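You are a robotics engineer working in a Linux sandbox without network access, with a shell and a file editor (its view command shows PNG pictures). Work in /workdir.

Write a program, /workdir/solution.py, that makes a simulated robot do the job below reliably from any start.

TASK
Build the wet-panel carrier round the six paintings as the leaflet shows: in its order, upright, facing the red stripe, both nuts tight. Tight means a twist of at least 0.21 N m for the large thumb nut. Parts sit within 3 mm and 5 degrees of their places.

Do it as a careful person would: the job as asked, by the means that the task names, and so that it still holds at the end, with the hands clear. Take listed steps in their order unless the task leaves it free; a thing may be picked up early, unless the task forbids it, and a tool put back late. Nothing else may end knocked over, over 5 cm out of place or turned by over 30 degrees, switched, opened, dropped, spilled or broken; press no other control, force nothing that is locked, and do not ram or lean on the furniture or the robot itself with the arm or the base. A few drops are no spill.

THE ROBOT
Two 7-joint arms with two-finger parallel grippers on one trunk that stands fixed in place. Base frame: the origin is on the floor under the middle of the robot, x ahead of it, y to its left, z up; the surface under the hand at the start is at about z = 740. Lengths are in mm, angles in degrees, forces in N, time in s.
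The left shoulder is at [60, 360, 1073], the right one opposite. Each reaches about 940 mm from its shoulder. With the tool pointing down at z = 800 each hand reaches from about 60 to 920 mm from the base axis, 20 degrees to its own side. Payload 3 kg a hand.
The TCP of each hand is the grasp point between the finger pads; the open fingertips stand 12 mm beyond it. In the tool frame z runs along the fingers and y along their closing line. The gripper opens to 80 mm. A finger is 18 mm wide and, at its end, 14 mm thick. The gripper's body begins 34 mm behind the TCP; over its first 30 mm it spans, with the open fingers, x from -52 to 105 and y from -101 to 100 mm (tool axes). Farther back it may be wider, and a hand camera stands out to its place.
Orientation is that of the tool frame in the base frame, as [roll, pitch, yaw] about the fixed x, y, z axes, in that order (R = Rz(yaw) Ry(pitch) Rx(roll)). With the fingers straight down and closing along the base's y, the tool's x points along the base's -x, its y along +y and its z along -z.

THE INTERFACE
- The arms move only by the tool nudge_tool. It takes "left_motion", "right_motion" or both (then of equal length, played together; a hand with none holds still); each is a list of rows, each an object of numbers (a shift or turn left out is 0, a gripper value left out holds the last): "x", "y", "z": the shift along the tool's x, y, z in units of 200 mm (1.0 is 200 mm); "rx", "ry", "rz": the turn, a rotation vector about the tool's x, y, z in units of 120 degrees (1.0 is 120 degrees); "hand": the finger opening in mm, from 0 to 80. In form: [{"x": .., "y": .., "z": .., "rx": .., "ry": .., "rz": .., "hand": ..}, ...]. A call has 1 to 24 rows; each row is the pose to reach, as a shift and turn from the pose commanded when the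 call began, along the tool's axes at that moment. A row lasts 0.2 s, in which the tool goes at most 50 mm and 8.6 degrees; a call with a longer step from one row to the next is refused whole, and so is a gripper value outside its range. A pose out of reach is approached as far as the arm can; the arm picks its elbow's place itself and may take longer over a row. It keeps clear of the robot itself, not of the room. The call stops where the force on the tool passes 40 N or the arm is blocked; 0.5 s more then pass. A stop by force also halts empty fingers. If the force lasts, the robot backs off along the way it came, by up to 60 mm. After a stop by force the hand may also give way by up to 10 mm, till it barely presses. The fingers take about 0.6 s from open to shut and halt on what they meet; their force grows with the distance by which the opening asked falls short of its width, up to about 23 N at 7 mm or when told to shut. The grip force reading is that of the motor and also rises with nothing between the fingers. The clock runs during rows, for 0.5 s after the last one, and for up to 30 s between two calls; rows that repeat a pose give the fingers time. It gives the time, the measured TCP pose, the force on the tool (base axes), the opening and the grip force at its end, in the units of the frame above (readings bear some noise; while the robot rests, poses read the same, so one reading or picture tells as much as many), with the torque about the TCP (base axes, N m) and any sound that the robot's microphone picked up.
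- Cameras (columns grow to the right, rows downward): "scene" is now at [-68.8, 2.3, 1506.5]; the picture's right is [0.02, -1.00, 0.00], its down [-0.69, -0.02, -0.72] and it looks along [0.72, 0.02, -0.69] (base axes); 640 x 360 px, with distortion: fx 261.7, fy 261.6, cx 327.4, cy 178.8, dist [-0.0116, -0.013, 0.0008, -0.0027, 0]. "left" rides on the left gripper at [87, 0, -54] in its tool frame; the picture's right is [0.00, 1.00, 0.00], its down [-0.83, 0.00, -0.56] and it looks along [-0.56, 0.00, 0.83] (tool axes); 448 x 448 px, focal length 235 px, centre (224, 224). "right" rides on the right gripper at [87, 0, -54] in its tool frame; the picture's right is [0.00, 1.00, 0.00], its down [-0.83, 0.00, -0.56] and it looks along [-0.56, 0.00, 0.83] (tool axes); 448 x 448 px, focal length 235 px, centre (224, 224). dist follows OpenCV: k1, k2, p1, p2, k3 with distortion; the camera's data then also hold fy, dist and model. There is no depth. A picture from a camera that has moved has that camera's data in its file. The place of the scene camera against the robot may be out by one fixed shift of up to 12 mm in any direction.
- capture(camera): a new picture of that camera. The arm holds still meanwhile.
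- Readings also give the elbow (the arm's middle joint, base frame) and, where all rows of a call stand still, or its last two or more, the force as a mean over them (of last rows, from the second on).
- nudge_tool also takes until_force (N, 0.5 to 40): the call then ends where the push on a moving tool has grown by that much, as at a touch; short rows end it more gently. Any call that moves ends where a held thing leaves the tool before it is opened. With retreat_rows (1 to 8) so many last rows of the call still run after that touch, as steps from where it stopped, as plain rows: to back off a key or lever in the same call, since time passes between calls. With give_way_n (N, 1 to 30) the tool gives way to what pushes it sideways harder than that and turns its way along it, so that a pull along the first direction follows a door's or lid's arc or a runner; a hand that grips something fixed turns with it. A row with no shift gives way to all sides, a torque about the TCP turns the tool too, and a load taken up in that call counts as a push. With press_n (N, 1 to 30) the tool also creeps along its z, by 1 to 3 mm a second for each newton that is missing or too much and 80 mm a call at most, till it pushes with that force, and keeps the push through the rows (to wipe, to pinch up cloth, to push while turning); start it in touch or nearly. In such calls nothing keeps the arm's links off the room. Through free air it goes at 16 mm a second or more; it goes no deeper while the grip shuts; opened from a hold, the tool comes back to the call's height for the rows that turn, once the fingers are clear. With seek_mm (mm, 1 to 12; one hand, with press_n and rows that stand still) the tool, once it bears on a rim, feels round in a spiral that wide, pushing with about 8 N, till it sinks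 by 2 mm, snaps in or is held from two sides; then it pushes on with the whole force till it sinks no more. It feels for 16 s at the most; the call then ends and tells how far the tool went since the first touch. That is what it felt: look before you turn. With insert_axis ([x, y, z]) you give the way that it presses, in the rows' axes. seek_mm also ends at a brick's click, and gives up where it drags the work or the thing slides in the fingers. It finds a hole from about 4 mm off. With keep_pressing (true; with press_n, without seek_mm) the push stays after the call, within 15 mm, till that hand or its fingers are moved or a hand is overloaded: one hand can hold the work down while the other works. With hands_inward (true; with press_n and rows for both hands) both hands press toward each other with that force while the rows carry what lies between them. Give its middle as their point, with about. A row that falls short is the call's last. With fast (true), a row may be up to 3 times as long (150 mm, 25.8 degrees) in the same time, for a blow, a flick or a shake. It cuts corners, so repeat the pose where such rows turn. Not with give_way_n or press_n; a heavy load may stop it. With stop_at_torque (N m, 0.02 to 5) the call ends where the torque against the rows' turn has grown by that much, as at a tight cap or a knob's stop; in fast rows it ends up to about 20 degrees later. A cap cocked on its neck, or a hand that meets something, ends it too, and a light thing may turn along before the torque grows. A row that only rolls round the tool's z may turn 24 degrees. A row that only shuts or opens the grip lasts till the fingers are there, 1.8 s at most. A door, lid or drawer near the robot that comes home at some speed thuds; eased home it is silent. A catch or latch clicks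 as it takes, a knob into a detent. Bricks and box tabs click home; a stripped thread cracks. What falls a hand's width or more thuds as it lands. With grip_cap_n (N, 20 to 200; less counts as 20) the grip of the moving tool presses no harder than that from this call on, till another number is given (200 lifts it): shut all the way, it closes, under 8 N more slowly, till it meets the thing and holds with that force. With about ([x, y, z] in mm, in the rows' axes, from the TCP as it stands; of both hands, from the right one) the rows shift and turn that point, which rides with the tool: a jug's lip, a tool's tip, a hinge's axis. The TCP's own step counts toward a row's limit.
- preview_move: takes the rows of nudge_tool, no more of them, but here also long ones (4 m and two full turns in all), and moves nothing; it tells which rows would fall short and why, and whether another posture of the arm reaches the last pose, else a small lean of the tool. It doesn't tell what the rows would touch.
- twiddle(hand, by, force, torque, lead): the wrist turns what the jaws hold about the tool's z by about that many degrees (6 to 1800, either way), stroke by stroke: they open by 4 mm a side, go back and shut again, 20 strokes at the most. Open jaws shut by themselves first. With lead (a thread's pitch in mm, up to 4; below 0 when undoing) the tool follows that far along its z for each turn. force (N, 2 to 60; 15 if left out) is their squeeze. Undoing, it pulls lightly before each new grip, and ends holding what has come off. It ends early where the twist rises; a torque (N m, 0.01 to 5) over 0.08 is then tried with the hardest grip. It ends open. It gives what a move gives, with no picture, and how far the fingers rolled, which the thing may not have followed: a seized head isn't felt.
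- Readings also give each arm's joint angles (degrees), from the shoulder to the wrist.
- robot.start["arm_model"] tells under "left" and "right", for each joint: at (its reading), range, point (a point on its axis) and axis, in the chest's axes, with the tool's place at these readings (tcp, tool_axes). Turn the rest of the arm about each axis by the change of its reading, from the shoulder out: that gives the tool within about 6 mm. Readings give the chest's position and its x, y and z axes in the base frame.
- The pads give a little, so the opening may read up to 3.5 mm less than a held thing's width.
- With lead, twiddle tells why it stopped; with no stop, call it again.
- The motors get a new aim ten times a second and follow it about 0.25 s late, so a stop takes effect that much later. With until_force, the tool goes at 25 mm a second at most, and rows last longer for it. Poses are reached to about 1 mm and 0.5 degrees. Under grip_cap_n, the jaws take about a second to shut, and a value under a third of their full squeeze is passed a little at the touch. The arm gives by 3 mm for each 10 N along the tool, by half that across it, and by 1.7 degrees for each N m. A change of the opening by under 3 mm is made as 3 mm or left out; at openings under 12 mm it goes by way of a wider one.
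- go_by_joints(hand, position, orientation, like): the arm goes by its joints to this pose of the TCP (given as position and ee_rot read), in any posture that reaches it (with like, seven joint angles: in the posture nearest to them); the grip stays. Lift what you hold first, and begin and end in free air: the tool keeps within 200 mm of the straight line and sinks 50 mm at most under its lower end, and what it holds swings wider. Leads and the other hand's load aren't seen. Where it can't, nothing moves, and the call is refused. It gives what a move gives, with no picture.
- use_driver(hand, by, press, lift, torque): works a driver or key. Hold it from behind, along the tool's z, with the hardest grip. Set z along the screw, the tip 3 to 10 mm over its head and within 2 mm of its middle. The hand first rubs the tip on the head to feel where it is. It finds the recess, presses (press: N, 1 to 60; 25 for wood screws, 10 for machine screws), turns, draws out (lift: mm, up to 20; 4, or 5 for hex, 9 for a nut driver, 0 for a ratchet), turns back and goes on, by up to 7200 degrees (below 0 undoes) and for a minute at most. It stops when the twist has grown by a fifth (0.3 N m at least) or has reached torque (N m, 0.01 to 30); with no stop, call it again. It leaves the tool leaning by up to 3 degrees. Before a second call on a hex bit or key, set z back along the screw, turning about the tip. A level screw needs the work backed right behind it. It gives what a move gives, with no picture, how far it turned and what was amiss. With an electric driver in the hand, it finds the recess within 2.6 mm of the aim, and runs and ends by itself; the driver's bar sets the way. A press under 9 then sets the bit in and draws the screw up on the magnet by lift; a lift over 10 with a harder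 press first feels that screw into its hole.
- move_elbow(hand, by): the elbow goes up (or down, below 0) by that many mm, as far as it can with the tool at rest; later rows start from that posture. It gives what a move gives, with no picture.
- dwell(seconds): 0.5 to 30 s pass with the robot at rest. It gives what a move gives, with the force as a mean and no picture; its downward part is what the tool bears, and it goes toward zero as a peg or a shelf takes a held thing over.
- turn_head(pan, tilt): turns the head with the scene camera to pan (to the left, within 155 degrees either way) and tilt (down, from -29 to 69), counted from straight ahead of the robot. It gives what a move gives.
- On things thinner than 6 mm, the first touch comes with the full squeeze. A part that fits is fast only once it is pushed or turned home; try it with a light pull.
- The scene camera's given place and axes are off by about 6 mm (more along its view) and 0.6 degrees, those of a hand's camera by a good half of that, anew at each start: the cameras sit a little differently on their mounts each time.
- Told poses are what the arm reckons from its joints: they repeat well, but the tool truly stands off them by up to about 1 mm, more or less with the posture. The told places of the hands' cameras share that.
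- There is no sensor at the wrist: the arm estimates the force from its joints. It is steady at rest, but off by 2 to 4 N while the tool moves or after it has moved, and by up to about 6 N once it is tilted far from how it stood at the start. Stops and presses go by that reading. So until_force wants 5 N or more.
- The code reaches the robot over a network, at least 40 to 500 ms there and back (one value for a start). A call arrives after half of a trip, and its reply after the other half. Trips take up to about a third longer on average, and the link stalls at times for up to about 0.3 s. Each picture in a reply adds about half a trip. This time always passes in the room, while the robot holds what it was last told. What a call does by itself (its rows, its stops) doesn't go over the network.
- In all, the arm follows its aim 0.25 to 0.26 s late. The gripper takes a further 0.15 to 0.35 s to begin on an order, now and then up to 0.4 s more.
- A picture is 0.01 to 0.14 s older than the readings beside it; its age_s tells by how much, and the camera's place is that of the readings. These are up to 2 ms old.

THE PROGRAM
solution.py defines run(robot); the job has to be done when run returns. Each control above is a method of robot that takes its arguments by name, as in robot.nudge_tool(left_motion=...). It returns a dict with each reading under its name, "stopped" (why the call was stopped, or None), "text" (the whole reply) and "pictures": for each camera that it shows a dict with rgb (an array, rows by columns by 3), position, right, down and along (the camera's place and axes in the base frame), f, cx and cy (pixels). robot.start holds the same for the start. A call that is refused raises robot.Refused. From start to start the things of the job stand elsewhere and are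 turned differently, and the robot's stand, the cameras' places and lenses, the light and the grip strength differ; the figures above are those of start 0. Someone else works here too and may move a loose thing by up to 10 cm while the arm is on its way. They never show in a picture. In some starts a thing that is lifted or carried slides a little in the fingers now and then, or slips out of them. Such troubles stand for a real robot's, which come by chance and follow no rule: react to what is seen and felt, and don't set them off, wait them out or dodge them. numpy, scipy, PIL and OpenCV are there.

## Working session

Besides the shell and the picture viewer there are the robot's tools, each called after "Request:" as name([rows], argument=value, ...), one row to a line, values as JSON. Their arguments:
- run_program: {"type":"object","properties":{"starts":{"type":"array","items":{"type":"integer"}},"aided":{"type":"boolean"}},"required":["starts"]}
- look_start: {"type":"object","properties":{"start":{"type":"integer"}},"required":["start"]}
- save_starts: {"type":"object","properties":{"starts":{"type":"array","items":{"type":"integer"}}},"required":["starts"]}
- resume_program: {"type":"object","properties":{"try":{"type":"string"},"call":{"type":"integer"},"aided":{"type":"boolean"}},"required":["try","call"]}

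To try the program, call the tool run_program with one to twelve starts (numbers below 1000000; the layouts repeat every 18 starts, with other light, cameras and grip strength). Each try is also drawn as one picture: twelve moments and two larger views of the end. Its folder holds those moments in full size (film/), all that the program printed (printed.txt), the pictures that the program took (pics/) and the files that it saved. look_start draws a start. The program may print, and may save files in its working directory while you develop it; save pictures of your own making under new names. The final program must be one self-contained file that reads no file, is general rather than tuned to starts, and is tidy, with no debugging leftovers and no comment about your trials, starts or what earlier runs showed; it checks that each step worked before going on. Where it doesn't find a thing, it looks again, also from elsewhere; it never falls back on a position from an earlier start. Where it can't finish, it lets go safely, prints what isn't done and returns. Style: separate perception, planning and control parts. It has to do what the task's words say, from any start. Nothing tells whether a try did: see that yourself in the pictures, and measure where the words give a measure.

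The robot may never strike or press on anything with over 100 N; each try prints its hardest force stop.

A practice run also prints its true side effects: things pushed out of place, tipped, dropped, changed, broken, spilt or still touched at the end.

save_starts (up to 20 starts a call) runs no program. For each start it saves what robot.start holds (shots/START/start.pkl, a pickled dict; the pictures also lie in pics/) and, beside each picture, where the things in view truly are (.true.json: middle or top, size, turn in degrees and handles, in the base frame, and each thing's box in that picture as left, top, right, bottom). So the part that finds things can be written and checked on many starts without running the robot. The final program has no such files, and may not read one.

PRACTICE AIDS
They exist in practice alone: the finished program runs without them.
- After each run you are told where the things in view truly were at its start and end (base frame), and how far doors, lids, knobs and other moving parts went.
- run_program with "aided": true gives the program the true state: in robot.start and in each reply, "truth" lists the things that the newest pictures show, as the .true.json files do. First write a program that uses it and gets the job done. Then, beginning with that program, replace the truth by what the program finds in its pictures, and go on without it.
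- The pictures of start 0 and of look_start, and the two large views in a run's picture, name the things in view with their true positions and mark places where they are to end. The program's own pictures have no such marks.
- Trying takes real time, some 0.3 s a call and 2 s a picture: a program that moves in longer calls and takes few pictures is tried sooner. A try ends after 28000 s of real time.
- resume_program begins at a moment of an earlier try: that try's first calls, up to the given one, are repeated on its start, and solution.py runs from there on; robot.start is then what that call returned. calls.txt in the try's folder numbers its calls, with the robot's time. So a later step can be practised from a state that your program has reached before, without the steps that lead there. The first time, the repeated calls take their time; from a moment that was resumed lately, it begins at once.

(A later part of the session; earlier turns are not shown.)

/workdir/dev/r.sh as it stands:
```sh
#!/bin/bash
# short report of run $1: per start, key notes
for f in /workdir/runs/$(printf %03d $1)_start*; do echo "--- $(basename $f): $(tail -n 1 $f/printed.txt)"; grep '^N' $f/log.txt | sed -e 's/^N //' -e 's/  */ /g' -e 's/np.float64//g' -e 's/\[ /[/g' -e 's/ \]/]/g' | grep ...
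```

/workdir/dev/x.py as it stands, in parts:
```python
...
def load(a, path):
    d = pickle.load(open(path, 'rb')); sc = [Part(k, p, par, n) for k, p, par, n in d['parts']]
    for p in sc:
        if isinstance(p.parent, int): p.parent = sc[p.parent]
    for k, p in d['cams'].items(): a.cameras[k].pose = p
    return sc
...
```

View /workdir/tmp/m1.png

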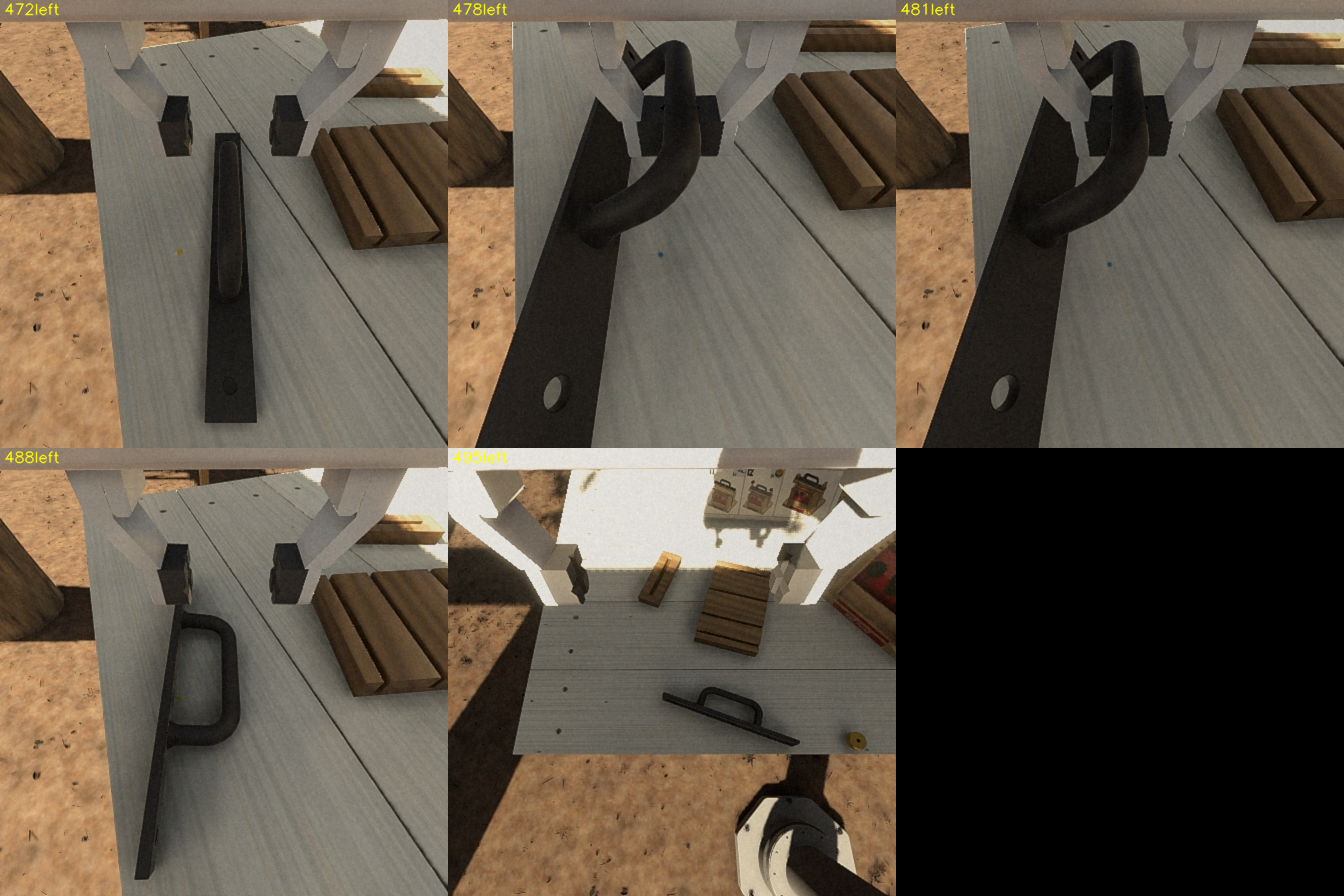

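```bash
cd /workdir && ls runs/045_start108 | head -20; grep -h -A9 '^GRIPS' runs/045_start108/*.py | cut -c1-200; echo; for f in runs/045_start*; do grep -h "N .* handle" $f/log.txt | grep -E "held|hold|over" | sed -e 's/  */ /g' | head -3 | cut -c1-150; done
```

```text
c137.pkl
c161.pkl
c188.pkl
c231.pkl
c274.pkl
c304.pkl
c333.pkl
c361.pkl
c404.pkl
c429.pkl
c457.pkl
c484.pkl
c511.pkl
c535.pkl
calls.txt
film
film.png
log.txt
pics
printed.txt
GRIPS = {
    "wall": grip_list((90, -90), (0, -27, 107, 0), (1, -45, 107, 0), (2, 27, 107, 0), (3, -45, 107, 15)),
    "guard": grip_list((0, 180), (0, 0, 33, -20), (1, 76, 33, -55), (1.5, 78, 35, -48), (2.5, 79, 38, -38)),
    "painting": grip_list((0, 180), (0, 0, 96, 0), (1, -20, 96, 0)),
    "bar": grip_list((0, 180), (0, -30, 13.5, 0), (0.5, -52, 13.5, 0), (0.5, -5, 13.5, 0), (1.5, 25, 13.5, 0),
                     (2, 52, 13.5, 0), (2, -48, 15.5, 15), (3, 45, 16.5, -30)),
    "handle": grip_list((0, 180), (0, -22, 44.5, 0), (0.5, 0, 44.5, 0), (1.5, 22, 44.5, 0), (2, -22, 44.5, 15)),
    "nut": grip_list(range(0, 360, 15), (0, 0, 17, 0), (2, -1, 17, 14), (2, 1, 17, -14), (4, 2, 17, -28)),
    "floor": grip_list(range(0, 360, 30), (0, 0, 143, 0), (1, 0, 143, -18), (2, 0, 143, -35), (2, 0, 150, 0)),
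}

N over handle [ 0.3 -0. -0.3 0.1 -0.1 0.1] 0.91 base [ 0. 0.1 -0. ] T d[0.4 0.5 1.8] yaw 0.4 tilt 0
N over handle [ 0.5 -0. -0.1 -0.1 -0.3 0. ] 0.94 base [0.2 0.2 0. ] T d[0.1 0.6 1.8] yaw 0.3 tilt 0
N over handle [ 0.4 -0. -0.4 -0.1 -0.3 0. ] 0.86 base [-0.1 0.2 0. ] T d[-0.1 0.6 1.1] yaw 0.4 tilt 0
N over handle [ 0.6 0.1 -0.4 -0.2 0.6 -0. ] 0.75 base [ 0.5 -0.1 -0. ] T d[ 0.1 -0.1 1.7] yaw 0.2 tilt 0
N over handle [ 0.8 0.1 0.7 0.1 0.2 -0.1] 0.88 base [ 0.3 -0.3 0. ] T d[-0.1 -0.3 2.7] yaw 0.1 tilt 0
N held handle [0.72 0.75] [0. 0. 4.5 0. 1.6 0. ]
N over handle [-0.2 -0.1 1. -0.1 -0.2 0.1] 0.84 base [-0.1 0.4 -0.1] T d[-0.6 0.9 2. ] yaw 0.2 tilt 0
N over handle [-0.4 -0.1 1.2 -0.1 -0. 0.1] 0.88 base [-0.4 0.1 -0. ] T d[-0.2 0.5 2.6] yaw 0.2 tilt 0
N over handle [-0.5 -0.1 1. -0.2 0.1 0. ] 0.83 base [-0.2 0.3 -0. ] T d[-0.7 0.6 1.6] yaw 0.1 tilt 0
N over handle [ 0.9 0.1 0.1 0.2 -0.3 0. ] 0.87 base [ 0.1 -0. 0.1] T d[-1.3 -0.5 2.1] yaw -0.4 tilt 1
N over handle [0.7 0.1 0.7 0.1 0. 0. ] 0.91 base [ 0.1 -0.2 -0. ] T d[-1.2 -0.6 2.6] yaw -0.4 tilt 1
N over handle [ 0.4 0.1 0.4 -0.2 -0. 0.1] 0.86 base [-0.2 -0.2 0. ] T d[-0.6 -0.4 2.4] yaw -0.2 tilt 0
N over handle [-0. 0. 0. -0.3 -0.1 0. ] 0.9 base [-0. 0. 0.1] T d[0.3 0. 1.7] yaw 0.1 tilt 0
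N over handle [ 0. 0. -0.1 -0.2 -0.2 0. ] 0.91 base [ 0.2 0. -0. ] T d[ 0.6 -0.1 1.1] yaw 0.1 tilt 0
N over handle [-0.1 0. -0.2 -0.1 0. 0. ] 0.95 base [-0.2 -0. 0. ] T d[ 0.5 -0.1 1.2] yaw 0.1 tilt 0
N over handle [ 0.7 0.1 -0. 0.2 -0.2 -0. ] 0.92 base [-0.1 -0.6 0.1] T d[-0.7 0.2 1.2] yaw -0.0 tilt 0
N over handle [ 0.9 0.1 0.9 0.1 -0.2 0.1] 0.95 base [ 0.2 -0.3 -0. ] T d[-0.5 -0.4 2.2] yaw 0.1 tilt 0
N over handle [ 0.1 0.1 0.4 0.1 0.2 -0. ] 0.87 base [-0.2 -0.2 -0. ] T d[-0.6 0.2 2.3] yaw -0.0 tilt 0
N over handle [ 0.1 0.1 0.4 -0.2 -0.2 -0.1] 0.83 base [-0.6 -0.3 0. ] T d[-0.6 -1.2 1.3] yaw -0.3 tilt 1
N over handle [-0.1 0.1 0.7 -0.3 0.1 -0.1] 0.87 base [ 0.1 -0.2 0.1] T d[ 0. -0.8 2. ] yaw -0.3 tilt 0
N over handle [-0. 0.1 0.4 -0.4 -0. -0.1] 0.91 base [-0.3 -0.2 -0. ] T d[ 0.1 -0.9 1.4] yaw 0.2 tilt 0
N over handle [ 0.3 0.1 -0.5 0.2 2. -0.2] 0.79 base [ 0.1 -0.3 -0.1] T d[0.3 0.3 1.9] yaw -0.3 tilt 3
N held handle [0.82 0.84] [0. 0. 0. 0. 2.4 0. ]
N over handle [-0.1 0.1 -0.4 0.3 0.4 -0.1] 0.97 base [-0. -0.1 -0. ] T d[-0.1 -0.3 2.1] yaw 0.1 tilt 1
```

```bash
cd /workdir && dev/r.sh 46 "^held (wall|guard|purple|blue|green|yellow|orange|red|bar|nut)|trouble (the (right|left|guard))|pressed|dipped [a-z ]* False" 150 | cut -c1-170; grep -c "left the tool" runs/046_start*/log.txt
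```

```text
--- 046_start110: Not done: guard, purple painting, blue painting, green painting, yellow painting, orange painting, red painting, bar, handle, nut, tightening the nuts
held guard k 4 [0.88 0.9] [-9. 7.1 1.5] T d[-0.4 1.6 6.2] yaw 0.2 tilt 2
held guard k 2 [0.86 0.88] [-1.9 5.5 0.5] T d[0.6 0.8 5.4] yaw 0.3 tilt 0
held guard k 3 [0.84 0.92] [-7.2 5.8 0.8] T d[0.7 0.5 8.8] yaw -0.2 tilt 0
held guard k 2 [0.75 0.9] [-0.6 5.9 0.4] T d[1.5 -0.2 4.8] yaw -0.4 tilt 0
!!!! trouble the right hand was stopped on its way ['assemble', 'seat_panel', 'reach', 'travel', 'move']
!!!! trouble the guard isn't where it was ['assemble', 'take_guard', 'take', 'close_on', 'sight']
!!!! trouble the guard isn't where it was ['assemble', 'take_guard', 'take', 'close_on', 'sight']
--- 046_start111: Not done: wall, guard, purple painting, blue painting, green painting, yellow painting, orange painting, red painting, bar, handle, nut, tightening the 
--- 046_start113: Not done: handle, nut, tightening the nuts
held guard k 7 [0.56 0.82] [-7. 19.2 0.1] T d[0. 0.2 20.4] yaw 0.9 tilt 0
held guard k 6 [0.75 0.78] [-14.1 9.6 0.2] T d[-1. 1. 16.4] yaw -0.1 tilt 0
held guard k 2 [0.59 0.68] [-1.9 5.5 -0.3] T d[-0.4 0.9 6.1] yaw -0.3 tilt 0
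held guard k 1 [0.84 0.84] [0.1 2.1 0.2] T d[-1.4 -0.1 7.4] yaw 0.1 tilt 0
held blue painting k 2 [0.8 0.88] [0.5 1.8 0.3] T d[0.4 0.7 2.1] yaw 0.2 tilt 0
held green painting k 1 [0.87 0.9] [0.9 0.3 0.3] T d[-0.1 -0.2 0.3] yaw 0.4 tilt 0
held red painting k 1 [0.83 0.89] [0.1 1.3 -0.1] T d[0.3 0. 1.5] yaw 0.2 tilt 0
--- 046_start114: Not done: handle, nut, tightening the nuts
held guard k 2 [0.71 0.82] [-1.1 5.2 0.1] T d[-1.3 -0.1 5.4] yaw -0.3 tilt 0
!!!! trouble the right hand was stopped on its way ['assemble', 'take_guard', 'reach', 'travel', 'move']
held guard k 3 [0.77 0.81] [-6.6 4.9 0.7] T d[-1.3 -9.1 8.1] yaw 0.5 tilt 0
held guard k 8 [0.67 0.82] [-9.4 -5.7 -4.7] T d[0.7 1.7 -2.5] yaw -0.2 tilt 0
--- 046_start115: Not done: wall, guard, purple painting, blue painting, green painting, yellow painting, orange painting, red painting, bar, handle, nut, tightening the 
--- 046_start116: Not done: handle, nut, tightening the nuts
held bar k 1 [0.84 0.84] [0.7 0.8 0.1] T d[0.8 -0.4 0.9] yaw 0.4 tilt 0
held wall k 1 [0.81 0.81] [-0.8 1.9 0.4] T d[0.4 -1.4 2.1] yaw 0.3 tilt 0
held guard k 3 [0.85 0.87] [-7.9 4.8 -0.7] T d[0.3 -0. 9.9] yaw 0.1 tilt 0
held guard k 1 [0.88 0.92] [-1.2 2.5 0.1] T d[-0.1 0.3 3.1] yaw 0.1 tilt 0
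held guard k 3 [0.82 0.95] [-2.3 9.2 -0.] T d[0.1 -2.6 9.2] yaw 0.4 tilt 0
held blue painting k 2 [0.8 0.81] [-0.3 2.3 0.] T d[-0.1 -0.2 2.5] yaw 0.4 tilt 0
held blue painting k 9 [0.78 0.81] [-0.3 -5. 0.2] T d[0.1 0.5 1.1] yaw -0.1 tilt 4
held yellow painting k 3 [0.77 0.79] [-0.1 3.5 1.3] T d[-1.3 1. 3.7] yaw -0.3 tilt 3
held yellow painting k 9 [0.64 0.73] [-1. -5.3 1.1] T d[-0.8 0.8 3.3] yaw -0.4 tilt 0
held yellow painting k 2 [0.79 0.83] [0.6 -2. -0.9] T d[0.4 0.4 3.3] yaw -0.3 tilt 4
--- 046_start117: Not done: handle, nut, tightening the nuts
held guard k 1 [0.91 0.93] [-1.8 1.3 0.9] T d[0.5 0.6 1.2] yaw 0.1 tilt 0
held guard k 1 [0.83 0.89] [-0.8 3.2 0.2] T d[0.3 0.6 3.4] yaw 0.3 tilt 0
held guard k 3 [0.66 0.72] [-1.7 9.3 0.4] T d[0.8 2.2 12.3] yaw 0.6 tilt 0
held guard k 9 [0.68 0.71] [-22.3 -10.2 -8.8] T d[0.4 -26.6 9.5] yaw 0.4 tilt 0
held guard k 2 [0.6 0.63] [-2.5 5.2 0.1] T d[-0.2 -25. 18.8] yaw 0.0 tilt 5
!!!! trouble the guard sticks in its grooves ['assemble', 'seat_panel', 'slide_in']
held guard k 9 [0.48 0.51] [9.1 -6.1 12.] T d[-3.3 -13.4 15.3] yaw -0.3 tilt 13
held guard k 9 [0.4 0.48] [6.6 -1. 12.1] T d[-1.2 -6.1 13.1] yaw 0.6 tilt 1
held guard k 2 [0.54 0.62] [-1.9 4.6 0.7] T d[0.4 -4.7 4.7] yaw -0.6 tilt 0
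held guard k 3 [0.67 0.75] [-4.7 7.1 -0.3] T d[-0.1 -2.5 13.9] yaw -0.5 tilt 0
held guard k 8 [0.7 0.72] [6.5 -10.2 15.2] T d[-0.1 -12.6 3.6] yaw -0.1 tilt 3
!!!! trouble the guard sticks in its grooves ['assemble', 'seat_panel', 'slide_in']
held guard k 5 [0.53 0.68] [-1.4 14. -0.6] T d[-3.2 -12.4 22.7] yaw -0.1 tilt 24
held guard k 9 [0.66 0.71] [-7.4 -7.8 -16.4] T d[0.1 2.1 17.4] yaw 0.4 tilt 24
held guard k 2 [0.88 0.88] [-1.1 5. 0.8] T d[-0.6 -0.5 5.] yaw 0.5 tilt 0
held guard k 3 [0.6 0.62] [-2.1 7.9 0.4] T d[0.2 0.1 14.2] yaw 0.2 tilt 4
!!!! trouble the guard sticks in its grooves ['assemble', 'seat_panel', 'slide_in']
held guard k 5 [0.62 0.68] [-4. 13.9 0.1] T d[0.5 -0.3 14.2] yaw -0.3 tilt 3
!!!! trouble the right hand was stopped on its way ['assemble', 'take_guard', 'take', 'close_on', 'reach', 'travel', 'move']
!!!! trouble the right hand fell short ['assemble', 'take_guard', 'take', 'close_on', 'reach', 'travel', 'move']
held yellow painting k 4 [0.85 0.86] [-0.2 1.8 0.] T d[0.2 0.1 1.2] yaw 0.3 tilt 4
held red painting k 3 [0.84 0.85] [0. 4.2 0.1] T d[-0.5 -0.3 3.6] yaw -0.4 tilt 0
--- 046_start121: Not done: wall, guard, purple painting, blue painting, green painting, yellow painting, orange painting, red painting, bar, handle, nut, tightening the 
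--- 046_start122: Not done: handle, nut, tightening the nuts
held guard k 7 [0.69 0.74] [-17.2 11.8 -0.2] T d[-0.3 0.3 21.3] yaw -0.3 tilt 0
held guard k 1 [0.89 0.93] [-1.4 3.5 -0.8] T d[0.5 -0.9 3.1] yaw 0.4 tilt 0
--- 046_start123: The carrier is built and both nuts are tight.
held guard k 1 [0.64 0.67] [-1.4 2.9 0.1] T d[-0.4 -0.1 3.3] yaw 0.2 tilt 0
held guard k 2 [0.64 0.66] [-4.9 3. -0.1] T d[0.8 0.3 5.7] yaw 0.3 tilt 0
held guard k 1 [0.65 0.66] [-0.2 1.8 0.5] T d[-1.5 0.4 2.3] yaw 1.1 tilt 4
held blue painting k 1 [0.64 0.67] [0.1 3.1 -0.2] T d[0.3 0.6 2.8] yaw 0.1 tilt 3
held yellow painting k 7 [0.52 0.81] [1.3 17.8 -0.1] T d[-1.4 -0.9 -4.7] yaw 0.5 tilt 0
held yellow painting k 1 [0.72 0.77] [1.1 1. 0.2] T d[0.7 -0.4 -0.5] yaw -0.3 tilt 0
pressed handle 0.1
--- 046_start124: Not done: handle, nut, tightening the nuts
held guard k 7 [0.73 0.73] [-16.5 11.7 0.8] T d[-1.3 2. 19.] yaw -0.6 tilt 0
held guard k 2 [0.91 0.92] [-2. 5. 0.1] T d[-0.6 -1.4 5.3] yaw -0.0 tilt 0
held guard k 5 [0.78 0.82] [-12. 8.8 0.8] T d[-0.5 -0.7 14.] yaw 0.7 tilt 0
held guard k 2 [0.8 0.9] [-1.7 6.6 -0.2] T d[-0. -0. 6.1] yaw 0.1 tilt 0
held purple painting k 1 [0.84 0.85] [0.3 1.6 0.3] T d[-0.4 -0.2 1.6] yaw 0.4 tilt 0
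pressed blue painting 0.4
held green painting k 2 [0.86 0.87] [-0. 3. -0.] T d[-0.4 0.4 3.2] yaw -0.5 tilt 4
held red painting k 2 [0.88 0.88] [0.3 2.1 0.4] T d[0.3 0.9 2.4] yaw -0.2 tilt 1
--- 046_start125: Not done: handle, nut, tightening the nuts
held guard k 1 [0.67 0.7] [-1.4 2.4 0.2] T d[1.2 1.3 2.2] yaw -0.4 tilt 0
runs/046_start110/log.txt:2
runs/046_start111/log.txt:0
runs/046_start113/log.txt:0
runs/046_start114/log.txt:4
runs/046_start115/log.txt:0
runs/046_start116/log.txt:2
runs/046_start117/log.txt:2
runs/046_start121/log.txt:0
runs/046_start122/log.txt:0
runs/046_start123/log.txt:0
runs/046_start124/log.txt:0
runs/046_start125/log.txt:0
```

```bash
cd /workdir && for s in 110 114 116 117; do echo "--- $s"; grep -B9 -A1 "^  #.*stopped\|^  #.*left the tool" runs/046_start$s/log.txt | grep -B9 "^  #.*left the tool" | grep -v "^      " | sed -e 's/  */ /g' -e 's/ M \[[^]]*\]//' -e 's/ q \[[^]]*\]//' -e "s/{'like[^}]*}//" | cut -c1-210; done
```

```text
--- 110
N held guard k 3 [0.84 0.92] [-7.2 5.8 0.8] T d[0.7 0.5 8.8] yaw -0.2 tilt 0
 #229 nudge r 2 [604.8, -304.3, 786.6] [-180.0, -55.0, 116.1] F [-2.7, -0.2, -1.4] gap 3.5 t 319.1 
 #230 nudge r 4 {'until_force': 6.0} [604.7, -304.6, 780.3] [-180.0, -55.0, 116.1] F [-1.1, -1.4, -2.8] gap 3.5 t 320.4 
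 #231 nudge r 1 [604.8, -304.5, 781.5] [-180.0, -55.0, 116.1] F [-1.3, -1.7, -1.9] gap 13.4 t 321.4 
 #232 nudge r 9 [571.1, -236.6, 761.6] [179.9, -19.9, 116.2] F [0.0, 0.2, -2.2] gap 13.4 t 323.8 
 #233 nudge r 1 [570.7, -235.9, 762.2] [179.9, -19.8, 116.2] F [0.4, 1.1, -1.5] gap 3.8 t 324.8 
 #234 nudge r 2 [570.7, -235.4, 777.2] [179.9, -19.8, 116.2] F [1.1, -0.1, -1.0] gap 3.8 t 325.8 
 #236 capture right shot 45
N held guard k 2 [0.75 0.9 ] [-0.6 5.9 0.4] T d[ 1.5 -0.2 4.8] yaw -0.4 tilt 0
 #237 nudge r 5 [570.7, -235.6, 963.2] [179.7, -19.6, 116.2] F [-3.0, -1.0, -3.6] gap 0.0 t 328.6 stopped in row 5 (right hand): the held thing left the tool; the commanded pose is now the measured one
--- 114
 #212 nudge r 1 [459.3, -321.0, 812.4] [-180.0, -55.2, 83.7] F [0.1, -1.9, 2.2] gap 15.9 t 298.1 
 #214 capture right shot 38
N sight guard base [ 1.1 -0.5 -0.1] own [ 0.1 0. 0. -0.3 -0. 0.1] [ 0.84 34.48] T d[-0.6 -0.3 0. ] yaw -0.5 tilt 0
 #215 nudge r 2 [461.6, -292.3, 791.8] [-180.0, -55.2, 83.8] F [-1.3, -0.3, 1.9] gap 15.9 t 300.3 
 #216 nudge r 7 {'until_force': 9.0} [464.0, -272.4, 778.0] [-180.0, -55.2, 83.7] F [-1.7, 1.2, 2.5] gap 15.9 t 302.2 
 #217 nudge r 1 [464.0, -272.8, 778.1] [-180.0, -55.2, 83.7] F [-2.0, 1.1, 2.7] gap 3.2 t 303.2 
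 #218 nudge r 6 {'until_force': 14.0} [464.2, -273.0, 799.7] [-180.0, -55.2, 83.7] F [-0.1, 0.7, -2.1] gap 3.2 t 304.9 
 #220 capture right shot 39
N hold guard k 0 [0.84 0.84] [ 0.1 0.1 -0.4] T d[0.1 0.4 0.6] yaw 0.5 tilt 0
 #221 nudge r 3 [463.4, -273.2, 919.9] [-179.8, -54.7, 83.3] F [1.2, 1.6, -2.4] gap 0.0 t 307.5 stopped in row 3 (right hand): the held thing left the tool; the commanded pose is now the measured one
--
 #508 capture left shot 94
N held handle k 2 [0.55 0.58] [-0.1 3.7 0.6] T d[ 0.1 13.1 9.6] yaw -0.3 tilt 47
N over handle [-0.1 -0.1 -0.6 0.2 -0.3 -0.1] 0.42 base [-0.2 0.3 -0. ] T d[-0.2 12.9 11.1] yaw -0.6 tilt 47
 #509 nudge l 5 [627.7, 10.0, 945.9] [179.8, -0.1, 173.2] F [0.3, 0.1, 0.7] gap 11.6 t 692.8 
 #511 capture left shot 95
N held handle k 0 [0.2 0.2] [ 0.5 -0.1 -0.1] T d[ 1. 12.5 11.4] yaw -0.2 tilt 47
N !!!! trouble the handle doesn't show in the fingers ['assemble', 'seat_on_rods', 'lower_onto', 'refit', 'fit_held']
 #512 nudge l 3 {'until_force': 20.0} [627.7, 10.4, 966.2] [179.9, -0.1, 173.2] F [0.7, -0.5, -0.2] gap 11.6 t 695.5 
 #513 nudge l 2 [627.6, 10.6, 1011.9] [179.8, -0.2, 173.2] F [0.3, -0.3, -0.4] gap 11.6 t 696.6 
 #514 go_by l 0  [521.3, 252.2, 1015.0] [-179.7, -0.1, -92.0] F [-0.4, 0.0, 1.6] gap 0.0 t 699.2 stopped (left hand): the held thing left the tool; the commanded pose is now the measured one
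--- 116
N == choice handle left 0.3 (0, 0) call 531
=== dump c531 at call 531
 #532 nudge l 2 [729.3, 57.1, 962.8] [180.0, 0.0, 4.6] F [0.8, 1.3, 0.4] gap 61.6 t 729.1 
 #533 go_by l 0  [581.7, 467.2, 962.3] [-179.8, -0.1, -92.3] F [0.9, 1.5, 0.1] gap 61.6 t 735.2 
 #534 nudge l 3 [582.2, 466.6, 842.0] [-179.8, -0.1, -92.3] F [0.2, 1.1, 0.1] gap 33.6 t 736.3 
 #536 capture left shot 100
N sight handle base [-0.8 -0.6 0.1] own [ 0.84 66.29] T d[-0.1 0. 1.3] yaw 0.1 tilt 0
 #537 nudge l 2 [582.8, 466.2, 806.2] [-179.7, -0.1, -92.3] F [1.4, 1.0, 0.2] gap 33.6 t 738.6 
 #538 nudge l 7 {'until_force': 9.0} [582.2, 466.2, 782.3] [-179.8, -0.1, -92.3] F [0.1, 0.8, 0.4] gap 33.6 t 740.5 
 #539 nudge l 1 [582.8, 466.3, 782.0] [-179.8, -0.1, -92.3] F [0.5, 1.6, 0.2] gap 0.0 t 742.3 stopped in row 1 (left hand): the held thing left the tool; the commanded pose is now the measured one
--- 117
N == choice handle left 0.3 (180, 0) call 713
=== dump c713 at call 713
 #714 nudge l 1 [661.5, -0.0, 922.1] [-179.9, 0.2, -91.6] F [-0.4, 0.6, -2.0] gap 62.4 t 1229.1 
 #715 go_by l 0  [451.8, 254.6, 921.9] [179.8, 0.2, 92.5] F [-0.2, 0.5, -2.1] gap 62.4 t 1234.7 
 #716 nudge l 2 [451.9, 254.1, 842.9] [179.8, 0.2, 92.1] F [-0.2, 0.8, -0.1] gap 34.4 t 1236.0 
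 #718 capture left shot 138
N sight handle base [-0.2 -0.7 0. ] own [ 0.8 68.95] T d[-0.3 -0.5 1.3] yaw -0.3 tilt 0
 #719 nudge l 2 [452.5, 254.3, 806.1] [179.9, 0.2, 92.1] F [0.0, 0.3, -0.5] gap 34.4 t 1239.6 
 #720 nudge l 7 {'until_force': 9.0} [452.8, 254.3, 781.7] [179.9, 0.2, 92.1] F [-1.1, 1.0, -0.3] gap 34.4 t 1241.9 
 #721 nudge l 1 [452.8, 254.3, 781.5] [179.9, 0.2, 92.6] F [0.2, 1.4, -0.8] gap 0.0 t 1243.7 stopped in row 1 (left hand): the held thing left the tool; the commanded pose is now the measured one
```

```bash
cd /workdir && cat src/b_vision.py && cat dev/h.py
```

```text
# =====================================================================================
# Perception: fitting poses to edges
# =====================================================================================

class Camera(Posed):
    """What has been learnt about how a camera sits on its mount, as a pose in its told frame."""

    def __init__(self, name):
        self.name, self.pose = name, np.eye(4)


class View(Posed):
    """One picture, with the state of both hands at its time."""

    def __init__(self, camera, picture, tools, gaps):
        self.camera, self.tools, self.gaps = camera, dict(tools), dict(gaps)
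        self.focal = np.array([picture["f"], picture.get("fy", picture["f"])], float)
        self.centre = np.array([picture["cx"], picture["cy"]], float) - 0.5
        rgb = np.asarray(picture["rgb"])
        if "dist" in picture:
            matrix = np.array([[self.focal[0], 0, self.centre[0]], [0, self.focal[1], self.centre[1]], [0, 0, 1]])
            rgb = cv2.undistort(rgb, matrix, np.asarray(picture["dist"], float))
        self.rgb = rgb.astype(np.float32)
        self.size = np.array(rgb.shape[1::-1])
        self.told = camera_pose(picture)
        self.pose = np.eye(4)
        self.free = np.ones(rgb.shape[:2], bool)
        if camera.name in HANDS:
            self.tools[camera.name] = self.told @ inverse(CAMERA_MOUNT)
            self._mask_fingers()

    @property
    def eye(self):
        """The camera's pose: as told, with the mount's correction and this picture's own."""
        return self.told @ self.camera.pose @ self.pose

    def project(self, points, eye=None):
        local = apply(inverse(self.eye if eye is None else eye), points)
        depth = np.maximum(local[..., 2], 1.0)
        return local[..., :2] / depth[..., None] * self.focal + self.centre, depth

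    def shows(self, pixels, margin=3):
        inside = ((pixels >= margin) & (pixels < self.size - 1 - margin)).all(-1)
        index = np.where(inside[..., None], np.round(pixels), 0).astype(int)
        return inside & self.free[index[..., 1], index[..., 0]]

    def sample(self, pixels, image=None):
        flat = np.asarray(pixels, np.float32).reshape(len(pixels), -1, 2)
        values = cv2.remap(self.rgb if image is None else image, flat[..., 0], flat[..., 1], cv2.INTER_LINEAR,
                           borderMode=cv2.BORDER_REPLICATE)
        return values.reshape(pixels.shape[:-1] + values.shape[2:])

    def _mask_fingers(self):
        mask = np.zeros(self.free.shape, np.uint8)
        for box in finger_boxes(self.gaps[self.camera.name]):
            pixels, _ = self.project(box_corners(box), CAMERA_MOUNT @ self.camera.pose)
            cv2.fillConvexPoly(mask, cv2.convexHull(np.round(pixels).astype(np.int32)), 1)
        mask[-40:] = 1
        self.free = cv2.dilate(mask, np.ones((7, 7), np.uint8)) == 0


def camera_pose(picture):
    pose = np.eye(4)
    pose[:3, :3] = Rotation.from_matrix(np.column_stack([picture[k] for k in ("right", "down", "along")])).as_matrix()
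    pose[:3, 3] = picture["position"]
    return pose


def box_corners(box):
    return np.array(list(itertools.product(*box.T)))


def hidden(points, view, parts):
    """Which of the points lie behind a part or behind the other hand."""
    solids = [(part.world(view.tools), part.shape.boxes) for part in parts]
    solids += [(view.tools[hand], np.concatenate([finger_boxes(view.gaps[hand]), PALM_BOXES]))
               for hand in HANDS if hand != view.camera.name]
    blocked = np.zeros(len(points), bool)
    for pose, boxes in solids:
        back = inverse(pose)
        start = apply(back, points)
        ray = apply(back, view.eye[:3, 3]) - start
        ray[np.abs(ray) < 1e-6] = 1e-6
        hull = np.array([[boxes[:, 0].min(0), boxes[:, 1].max(0)]])
        near = np.flatnonzero(crosses(start, ray, hull) & ~blocked)
        blocked[near] = crosses(start[near], ray[near], boxes + [[0.15], [-0.15]])
    return blocked


def crosses(start, ray, boxes):
    ends = (boxes[None] - start[:, None, None]) / ray[:, None, None]
    enter, leave = ends.min(2).max(2), ends.max(2).min(2)
    return ((enter < leave) & (leave > 0) & (enter < 1)).any(1)


class Edges:
    """The pieces of edge that a view should show, and the contrast found across each of them."""

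    STEP = 0.5

    def __init__(self, view, parts, scene, reach):
        self.view, self.parts = view, parts
        eye = view.eye[:3, 3]
        columns = []
        for index, part in enumerate(parts):
            pose, pieces = part.world(view.tools), part.shape.pieces
            middle, along = apply(pose, pieces[:, :3]), pieces[:, 3:6] @ pose[:3, :3].T
            middle += pieces[:, 10:] * unit(np.cross(along, eye - middle) + 1e-9)
            columns.append(np.c_[middle, along * pieces[:, 6:7], pieces[:, 7:10] @ pose[:3, :3].T,
                                 apply(inverse(pose), middle), np.full(len(pieces), index)])
        table = np.vstack(columns)
        pixel, depth = view.project(table[:, :3])
        span = view.project(table[:, :3] + table[:, 3:6] / 2)[0] - view.project(table[:, :3] - table[:, 3:6] / 2)[0]
        length = np.linalg.norm(span, axis=1)
        keep = np.flatnonzero((depth > 25) & (length > 1.5) & view.shows(pixel - span * 0.4) & view.shows(pixel + span * 0.4))
        for shift in (-0.3, 0.3):
            keep = keep[~hidden(table[keep, :3] + shift * table[keep, 3:6], view, scene)]
        table, self.pixel, span, length = table[keep], pixel[keep], span[keep], length[keep]
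        self.local, self.owner = table[:, 9:12], table[:, 12].astype(int)
        self.normal = span[:, ::-1] * [1, -1] / length[:, None]
        self.offsets = np.arange(-reach, reach + 0.1, self.STEP)
        self.weight = np.minimum(length / 8, 1.0)
        self.contrast = np.zeros((len(keep), len(self.offsets)))
        if len(keep):
            self.weight *= np.where(self._crowded(), 0.15, 1.0)
            darker = ((view.project(table[:, :3] + table[:, 6:9])[0] - self.pixel) * self.normal).sum(1)
            self.contrast = self._contrast(span, np.sign(np.round(darker, 2)))

    def _crowded(self):
        """Pieces that run so close beside another that the two blur into one."""
        first, second = cKDTree(self.pixel).query_pairs(9.0, output_type="ndarray").T
        across = np.abs(((self.pixel[first] - self.pixel[second]) * self.normal[first]).sum(1))
        close = (np.abs((self.normal[first] * self.normal[second]).sum(1)) > 0.95) & (across < 2.6) & (across > 0.15)
        crowded = np.zeros(len(self.pixel), bool)
        crowded[first[close]] = crowded[second[close]] = True
        return crowded

    def _contrast(self, span, darker):
        offsets = np.arange(self.offsets[0] - 2.5, self.offsets[-1] + 2.6, self.STEP)
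        grid = (self.pixel[:, None, None] + offsets[None, :, None, None] * self.normal[:, None, None]
                + np.linspace(-0.38, 0.38, 7)[None, None, :, None] * span[:, None, None])
        profile = self.view.sample(grid).mean(2)
        slope = gaussian_filter1d(profile, 0.6 / self.STEP, axis=1, order=1)[:, 5:-5] / self.STEP
        light, warm, green = np.moveaxis(slope @ OPPONENT, -1, 0)
        contrast = np.sqrt(light ** 2 + warm ** 2 + green ** 2)
        contrast *= np.where(light * darker[:, None] > 0, 0.2, 1.0)
        return contrast * np.sqrt(150 / (profile.mean((1, 2))[:, None] + 25))

    def misfit(self):
        """Where the pieces are now expected, as offsets from where they were looked for, and in the room."""
        points = np.zeros_like(self.local)
        for index, part in enumerate(self.parts):
            mine = self.owner == index
            points[mine] = apply(part.world(self.view.tools), self.local[mine])
        return ((self.view.project(points)[0] - self.pixel) * self.normal).sum(1), points

    def jacobian(self, points, item):
        """Change of those offsets with a twist of a part, a camera's mount or a view."""
        view, eye = self.view, self.view.eye
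        local = apply(inverse(eye), points)
        scaled = self.normal * view.focal / local[:, 2:]
        gradient = np.c_[scaled, -(scaled * local[:, :2]).sum(1) / local[:, 2]] @ eye[:3, :3].T
        if isinstance(item, Part):
            pose = view.tools[item.parent] if item.held else item.world(view.tools)
            gradient *= np.array([part.rides_on(item) for part in self.parts])[self.owner][:, None]
        else:
            pose = eye
            gradient *= -float(item is view or item is view.camera)
        return np.c_[gradient @ pose[:3, :3], np.radians(np.cross(points - pose[:3, 3], gradient)) @ pose[:3, :3]]

    def nearest(self, expected, tolerance):
        """Offset and sureness of the edge in the picture that best answers each piece."""
        contrast = self.contrast
        peak = (contrast[:, 1:-1] >= contrast[:, :-2]) & (contrast[:, 1:-1] > contrast[:, 2:])
        closeness = np.exp(-0.5 * ((self.offsets[1:-1] - expected[:, None]) / tolerance) ** 2)
        best = np.argmax(peak * np.sqrt(contrast[:, 1:-1]) * sureness(contrast[:, 1:-1]) * closeness, axis=1) + 1
        rows = np.arange(len(best))
        before, at, after = (contrast[rows, best + k] for k in (-1, 0, 1))
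        fine = np.clip(0.5 * (after - before) / np.maximum(2 * at - before - after, 1e-6), -0.5, 0.5)
        return self.offsets[best] + fine * self.STEP, sureness(at) * peak[rows, best - 1]


OPPONENT = np.array([[0.33, 0.8, 0.6], [0.34, 0.0, -1.2], [0.33, -0.8, 0.6]], np.float32)


def sureness(contrast):
    return contrast ** 2 / (contrast ** 2 + 25.0)


def moving_parts(scene, items):
    return [part for part in scene if any(part.rides_on(item) for item in items)]


def search(views, scene, part, spans, steps):
    """Moves the part to the best pose on a grid of twists in its own frame."""
    axes = [np.arange(-round(span / step), round(span / step) + 1) * step if span else [0.0]
            for span, step in zip(spans, steps)]
    twists = np.array(list(itertools.product(*axes)), np.float32)
    total = np.zeros(len(twists))
    for view in views:
        probe = Edges(view, moving_parts(scene, [part]), scene, 1)
        if not len(probe.pixel):
            continue
        rates = np.abs(probe.jacobian(probe.misfit()[1], part))
        edges = Edges(view, probe.parts, scene, int(np.clip(np.percentile(rates @ spans, 90) + 2, 4, 45)))
        rates = edges.jacobian(edges.misfit()[1], part).astype(np.float32) / edges.STEP
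        blur = max(np.median(np.abs(rates) @ (np.array(steps) * (np.array(spans) > 0))) * 0.25, 0.7)
        answer = gaussian_filter1d(sureness(edges.contrast / 1.5), blur, axis=1)
        answer = (answer - answer.mean(1, keepdims=True)) * edges.weight[:, None]
        answer[:, [0, -1]] = 0
        last = answer.shape[1] - 1
        for piece, rate in zip(answer, rates):
            total += piece[np.clip(twists @ rate + (last / 2 + 0.5), 0, last).astype(int)]
    part.shift(twists[np.argmax(total - 1e-6 * np.abs(twists).sum(1))].astype(float))


def refine(views, scene, freedoms, steady=(), tolerances=(2.0, 1.0, 0.7)):
    """Fits poses to the edges. freedoms gives, for each part, camera or view, how far its six values may be off.

    Parts in steady are taken as known and help to place the cameras.
    Returns the standard error left in each of those values.
    """
    items = list(freedoms)
    parts = moving_parts(scene, [item for item in items if isinstance(item, Part)] + list(steady))
    starts = [item.pose for item in items]
    spread = np.concatenate([freedoms[item] for item in items]).astype(float)
    loose = spread > 0
    prior = 1 / spread[loose] ** 2
    for tolerance in tolerances:
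        all_edges = [Edges(view, parts, scene, int(2.5 * tolerance + 2)) for view in views]
        for _ in range(3):
            matrix = np.diag(prior)
            vector = -prior * np.concatenate([item.shift_since(start) for start, item in zip(starts, items)])[loose]
            for edges in all_edges:
                if not len(edges.pixel):
                    continue
                expected, points = edges.misfit()
                found, sure = edges.nearest(expected, tolerance * 1.5)
                error = found - expected
                weight = edges.weight * sure / (1 + (error / (0.7 * tolerance)) ** 2) ** 2 / 0.5 ** 2
                rates = np.hstack([edges.jacobian(points, item) for item in items])[:, loose]
                matrix += rates.T @ (rates * weight[:, None])
                vector += rates.T @ (weight * error)
            step = np.zeros(len(spread))
            step[loose] = np.linalg.solve(matrix, vector)
            for item, twist in zip(items, step.reshape(-1, 6)):
                item.shift(twist)
    errors = np.zeros(len(spread))
    errors[loose] = np.sqrt(np.diag(np.linalg.inv(matrix)))
    return dict(zip(items, errors.reshape(-1, 6)))


def support(views, scene, part):
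    """The share of a part's edges that the views bear out, and how many pieces of edge they should show."""
    agreed = expected = 0.0
    for view in views:
        edges = Edges(view, [part], scene, 3)
        if len(edges.pixel):
            found, sure = edges.nearest(np.zeros(len(edges.pixel)), 1.0)
            agreed += (edges.weight * np.minimum(1.4 * sure, 1) * np.exp(-0.5 * (found / 0.8) ** 2)).sum()
            expected += edges.weight.sum()
    return agreed / max(expected, 1.0), expected
"""offline helpers"""
import pickle, glob, os, sys
import numpy as np
_src = ''.join(open(f).read() for f in sorted(glob.glob('/workdir/src/[a-z]_*.py')))
def note(*a): pass
exec(compile(_src, 'all', 'exec'), globals())
from PIL import Image, ImageDraw
np.set_printoptions(precision=2, suppress=True, linewidth=200)

def tool_from(rd, h):
    T = frame(*rd[h + '_position'], *rd[h + '_ee_rot'][::-1]); return T

def load_shots(run, cams=None):
    cams = cams or {n: Camera(n) for n in ('left', 'right', 'scene')}
    S = pickle.load(open(f'{run}/shots.pkl', 'rb')); V = []
    for tag, cam, rep in S:
        rd = rep.get('readings')
        tools = {h: tool_from(rd, h) if rd else frame(0, 0, 3000) for h in HANDS}
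        gaps = {h: rd[h + '_finger_gap'] if rd else 80 for h in HANDS}
        v = View(cams[cam], rep['pictures'][cam], tools, gaps); v.tag = tag; v.truth = rep.get('truth'); V.append(v)
    return V, cams

def scene_from_truth(T):
    kinds = {'carrier floor': 'floor', 'grooved end wall': 'wall', 'plywood guard': 'guard', 'landscape painting': 'painting', 'clamping bar': 'bar', 'carrying handle': 'handle', 'large thumb nut': 'nut'}
    out = []; seen = set()
    for t in T:
        key = (t['name'], tuple(t['centre']))
        if t['name'] not in kinds or key in seen: continue
        seen.add(key); k = kinds[t['name']]
        z = t['foot_top_z'][0] + (TENON if k == 'wall' else 0)
        p = Part(k, frame(t['centre'][0], t['centre'][1], z, t['yaw'])); out.append(p)
        if k == 'wall': out.append(Part('stand', frame(t['centre'][0], t['centre'][1], TABLE, t['yaw'])))
        if k == 'guard': out.append(Part('rack', p.pose @ frame(0, -SLOT_Y[0], -SLOT_FLOOR)))
    return out

def overlay(view, scene, parts=None, scale=2, crop=None, found=True):
    im = np.clip(view.rgb, 0, 255).astype(np.uint8).copy()
    edge = cv2.Canny((view.free * 255).astype(np.uint8), 50, 100) > 0
    im[edge] = (255, 0, 255)
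    im = cv2.resize(im, None, fx=scale, fy=scale, interpolation=cv2.INTER_CUBIC)
    parts = scene if parts is None else parts
    if parts:
        e = Edges(view, parts, scene, 3)
        if len(e.pixel):
            f, s = e.nearest(np.zeros(len(e.pixel)), 1.0)
            for p, n, ff, ss, w in zip(e.pixel, e.normal, f, s, e.weight):
                t = np.array([n[1], -n[0]]) * 2.0
                ok = ss > 0.4 and abs(ff) < 0.9
                col = (0, 255, 0) if ok else (255, 0, 0) if ss > 0.4 else (0, 0, 255)
                if w <= 0.151: col = (0, 255, 255)
                a, b = ((p - t + .5) * scale - .5) * 16, ((p + t + .5) * scale - .5) * 16
                cv2.line(im, tuple(a.astype(int).tolist()), tuple(b.astype(int).tolist()), col, 1, cv2.LINE_AA, 4)
    if view.camera.name != 'scene': im = im[::-1, ::-1]
    if crop: im = im[crop[1] * scale:crop[3] * scale, crop[0] * scale:crop[2] * scale]
    return np.ascontiguousarray(im)

def mosaic(ims, out, cols=2, labels=None):
    h = max(i.shape[0] for i in ims); w = max(i.shape[1] for i in ims)
    M = np.zeros((h * ((len(ims) + cols - 1) // cols), w * cols, 3), np.uint8)
    for j, i in enumerate(ims):
        i = np.ascontiguousarray(i)
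        if labels: cv2.putText(i, str(labels[j]), (4, 14), cv2.FONT_HERSHEY_SIMPLEX, 0.5, (255, 255, 0), 1, cv2.LINE_AA)
        M[h * (j // cols):h * (j // cols) + i.shape[0], w * (j % cols):w * (j % cols) + i.shape[1]] = i
    Image.fromarray(M).save(out)

def desc(T):
    e = Rotation.from_matrix(T[:3, :3]).as_euler('xyz', degrees=True)
    return '(%.1f %.1f %.1f | yaw %.2f p %.2f r %.2f)' % (*T[:3, 3], e[2], e[1], e[0])

def edge_report(views, scene, part, select, axis, tol=2.5, label=''):
    """least-squares offset (mm) along a local axis of the pieces chosen by select(local points, normals)"""
    A = []; B = []
    for v in views:
        e = Edges(v, [part], scene, 8)
        if not len(e.pixel): continue
        f, s = e.nearest(np.zeros(len(e.pixel)), tol)
        J = e.jacobian(e.misfit()[1], part)[:, :3]
        ax = axis(e.local) if callable(axis) else np.array(axis, float)
        j = (J * ax).sum(1)
        m = select(e.local) & (s > 0.5) & (e.weight > 0.16) & (abs(j) > 0.5 * np.linalg.norm(J, axis=1))
        A += list(j[m]); B += list(f[m])
    A = np.array(A); B = np.array(B)
    if len(A): print('%-22s n=%3d median %.2f  iqr %.2f' % (label, len(A), np.median(B / A), np.subtract(*np.percentile(B / A, [75, 25]))))
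    else: print(label, 'none')

def truth_scene(start):
    from truth import things
    return scene_from_truth(things(start % 18))

def load_state(path, cams):
    d = pickle.load(open(path, 'rb')); sc = [Part(k, p, par, n) for k, p, par, n in d['parts']]
    for p in sc:
        if isinstance(p.parent, int): p.parent = sc[p.parent]
    for k, p in d['cams'].items(): cams[k].pose = p
    return sc

def plan_view(scene, extra=(), k=0.33, title=''):
    """top view; x up, y left"""
    im = np.full((int(800 * k), int(1400 * k), 3), 255, np.uint8)
    px = lambda P: np.c_[(740 - P[:, 1]) * k, (1080 - P[:, 0]) * k]
    col = dict(floor=(200, 120, 0), wall=(150, 80, 0), guard=(200, 160, 60), painting=(0, 0, 255), bar=(0, 160, 0), handle=(0, 0, 0), nut=(255, 0, 0), stand=(160, 160, 160), rack=(160, 160, 160), leaflet=(200, 0, 200))
    def draw(pose, boxes, c):
        for b in boxes: cv2.polylines(im, [cv2.convexHull((px(apply(pose, box_corners(b))) * 8).astype(np.int32))], True, c, 1, cv2.LINE_AA, 3)
    for h in HANDS: cv2.circle(im, tuple(px(shoulder(h)[None])[0].astype(int).tolist()), int(800 * k), (200, 220, 255), 1)
    for p in scene:
        draw(p.world(), p.shape.hull, col[p.kind])
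        if p.kind == 'floor': draw(p.world(), [np.array([(-60, -80, 0), (60, -76, 1.)])], (255, 0, 0))
    for pose, boxes, c in extra: draw(pose, boxes, c)
    cv2.putText(im, title, (4, 14), cv2.FONT_HERSHEY_SIMPLEX, 0.45, (0, 0, 0), 1, cv2.LINE_AA)
    im[-1] = im[:, -1] = 128
    return im

def survey_run(i): return f'/workdir/runs/{33 if i < 9 else 34:03d}_start{i}'

def calibrated(i):
    V,cams=load_shots(survey_run(i))
    for n,p in pickle.load(open(f'/workdir/tmp/cal{i}.pkl','rb')).items(): cams[n].pose=p
    return V,cams,truth_scene(i)

def scene(i):
    """true layout with parents and names"""
    sc=truth_scene(i)
    for p,n in zip([p for p in sc if p.kind=='painting'],('purple','blue','green','yellow','orange','red')): p.name=n+' painting'
    for p in sc:
        for kinds,base in ((('wall',),'stand'),(('guard','painting'),'rack')):
            if p.kind in kinds: p.attach(min([b for b in sc if b.kind==base],key=lambda b:np.linalg.norm(b.pose[:3,3]-p.pose[:3,3])))
    sc.append(Part('leaflet',frame(990,117,TABLE,-86) if i==11 else pickle.load(open(f'/workdir/tmp/leaf{i}.pkl','rb'))))
    return sc
```

```bash
cd /workdir/dev && cat > t40.py <<'E'
from h import *
run='/workdir/runs/046_start125'
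S=pickle.load(open(run+'/shots.pkl','rb')); H=pickle.load(open(run+'/helds.pkl','rb'))
print(len(S),len(H))
for h in H[10:14]:
    i,k,g,parts,cams=h
    print(i,k,[t for t in S[i][2]['truth'] if k in t['name']][:1])
E
python t40.py | cut -c1-900
```

```text
140 52
31 guard [{'name': 'plywood guard', 'centre': [605.0, 380.0, 784.0], 'size': [150.0, 4.0, 36.0], 'yaw': -106.0, 'tilt': 0, 'foot_top_z': [766.0, 802.0]}]
32 guard [{'name': 'plywood guard', 'centre': [604.0, 665.0, 788.0], 'size': [150.0, 4.0, 36.0], 'yaw': -106.0, 'tilt': 0, 'foot_top_z': [769.0, 806.0]}]
33 guard [{'name': 'plywood guard', 'centre': [605.0, 665.0, 773.0], 'size': [150.0, 4.0, 36.0], 'yaw': -106.0, 'tilt': 0, 'foot_top_z': [755.0, 791.0]}]
34 guard [{'name': 'plywood guard', 'centre': [655.0, 103.0, 901.0], 'size': [150.0, 4.0, 36.0], 'yaw': -142.0, 'tilt': 0, 'foot_top_z': [882.0, 919.0]}]
```

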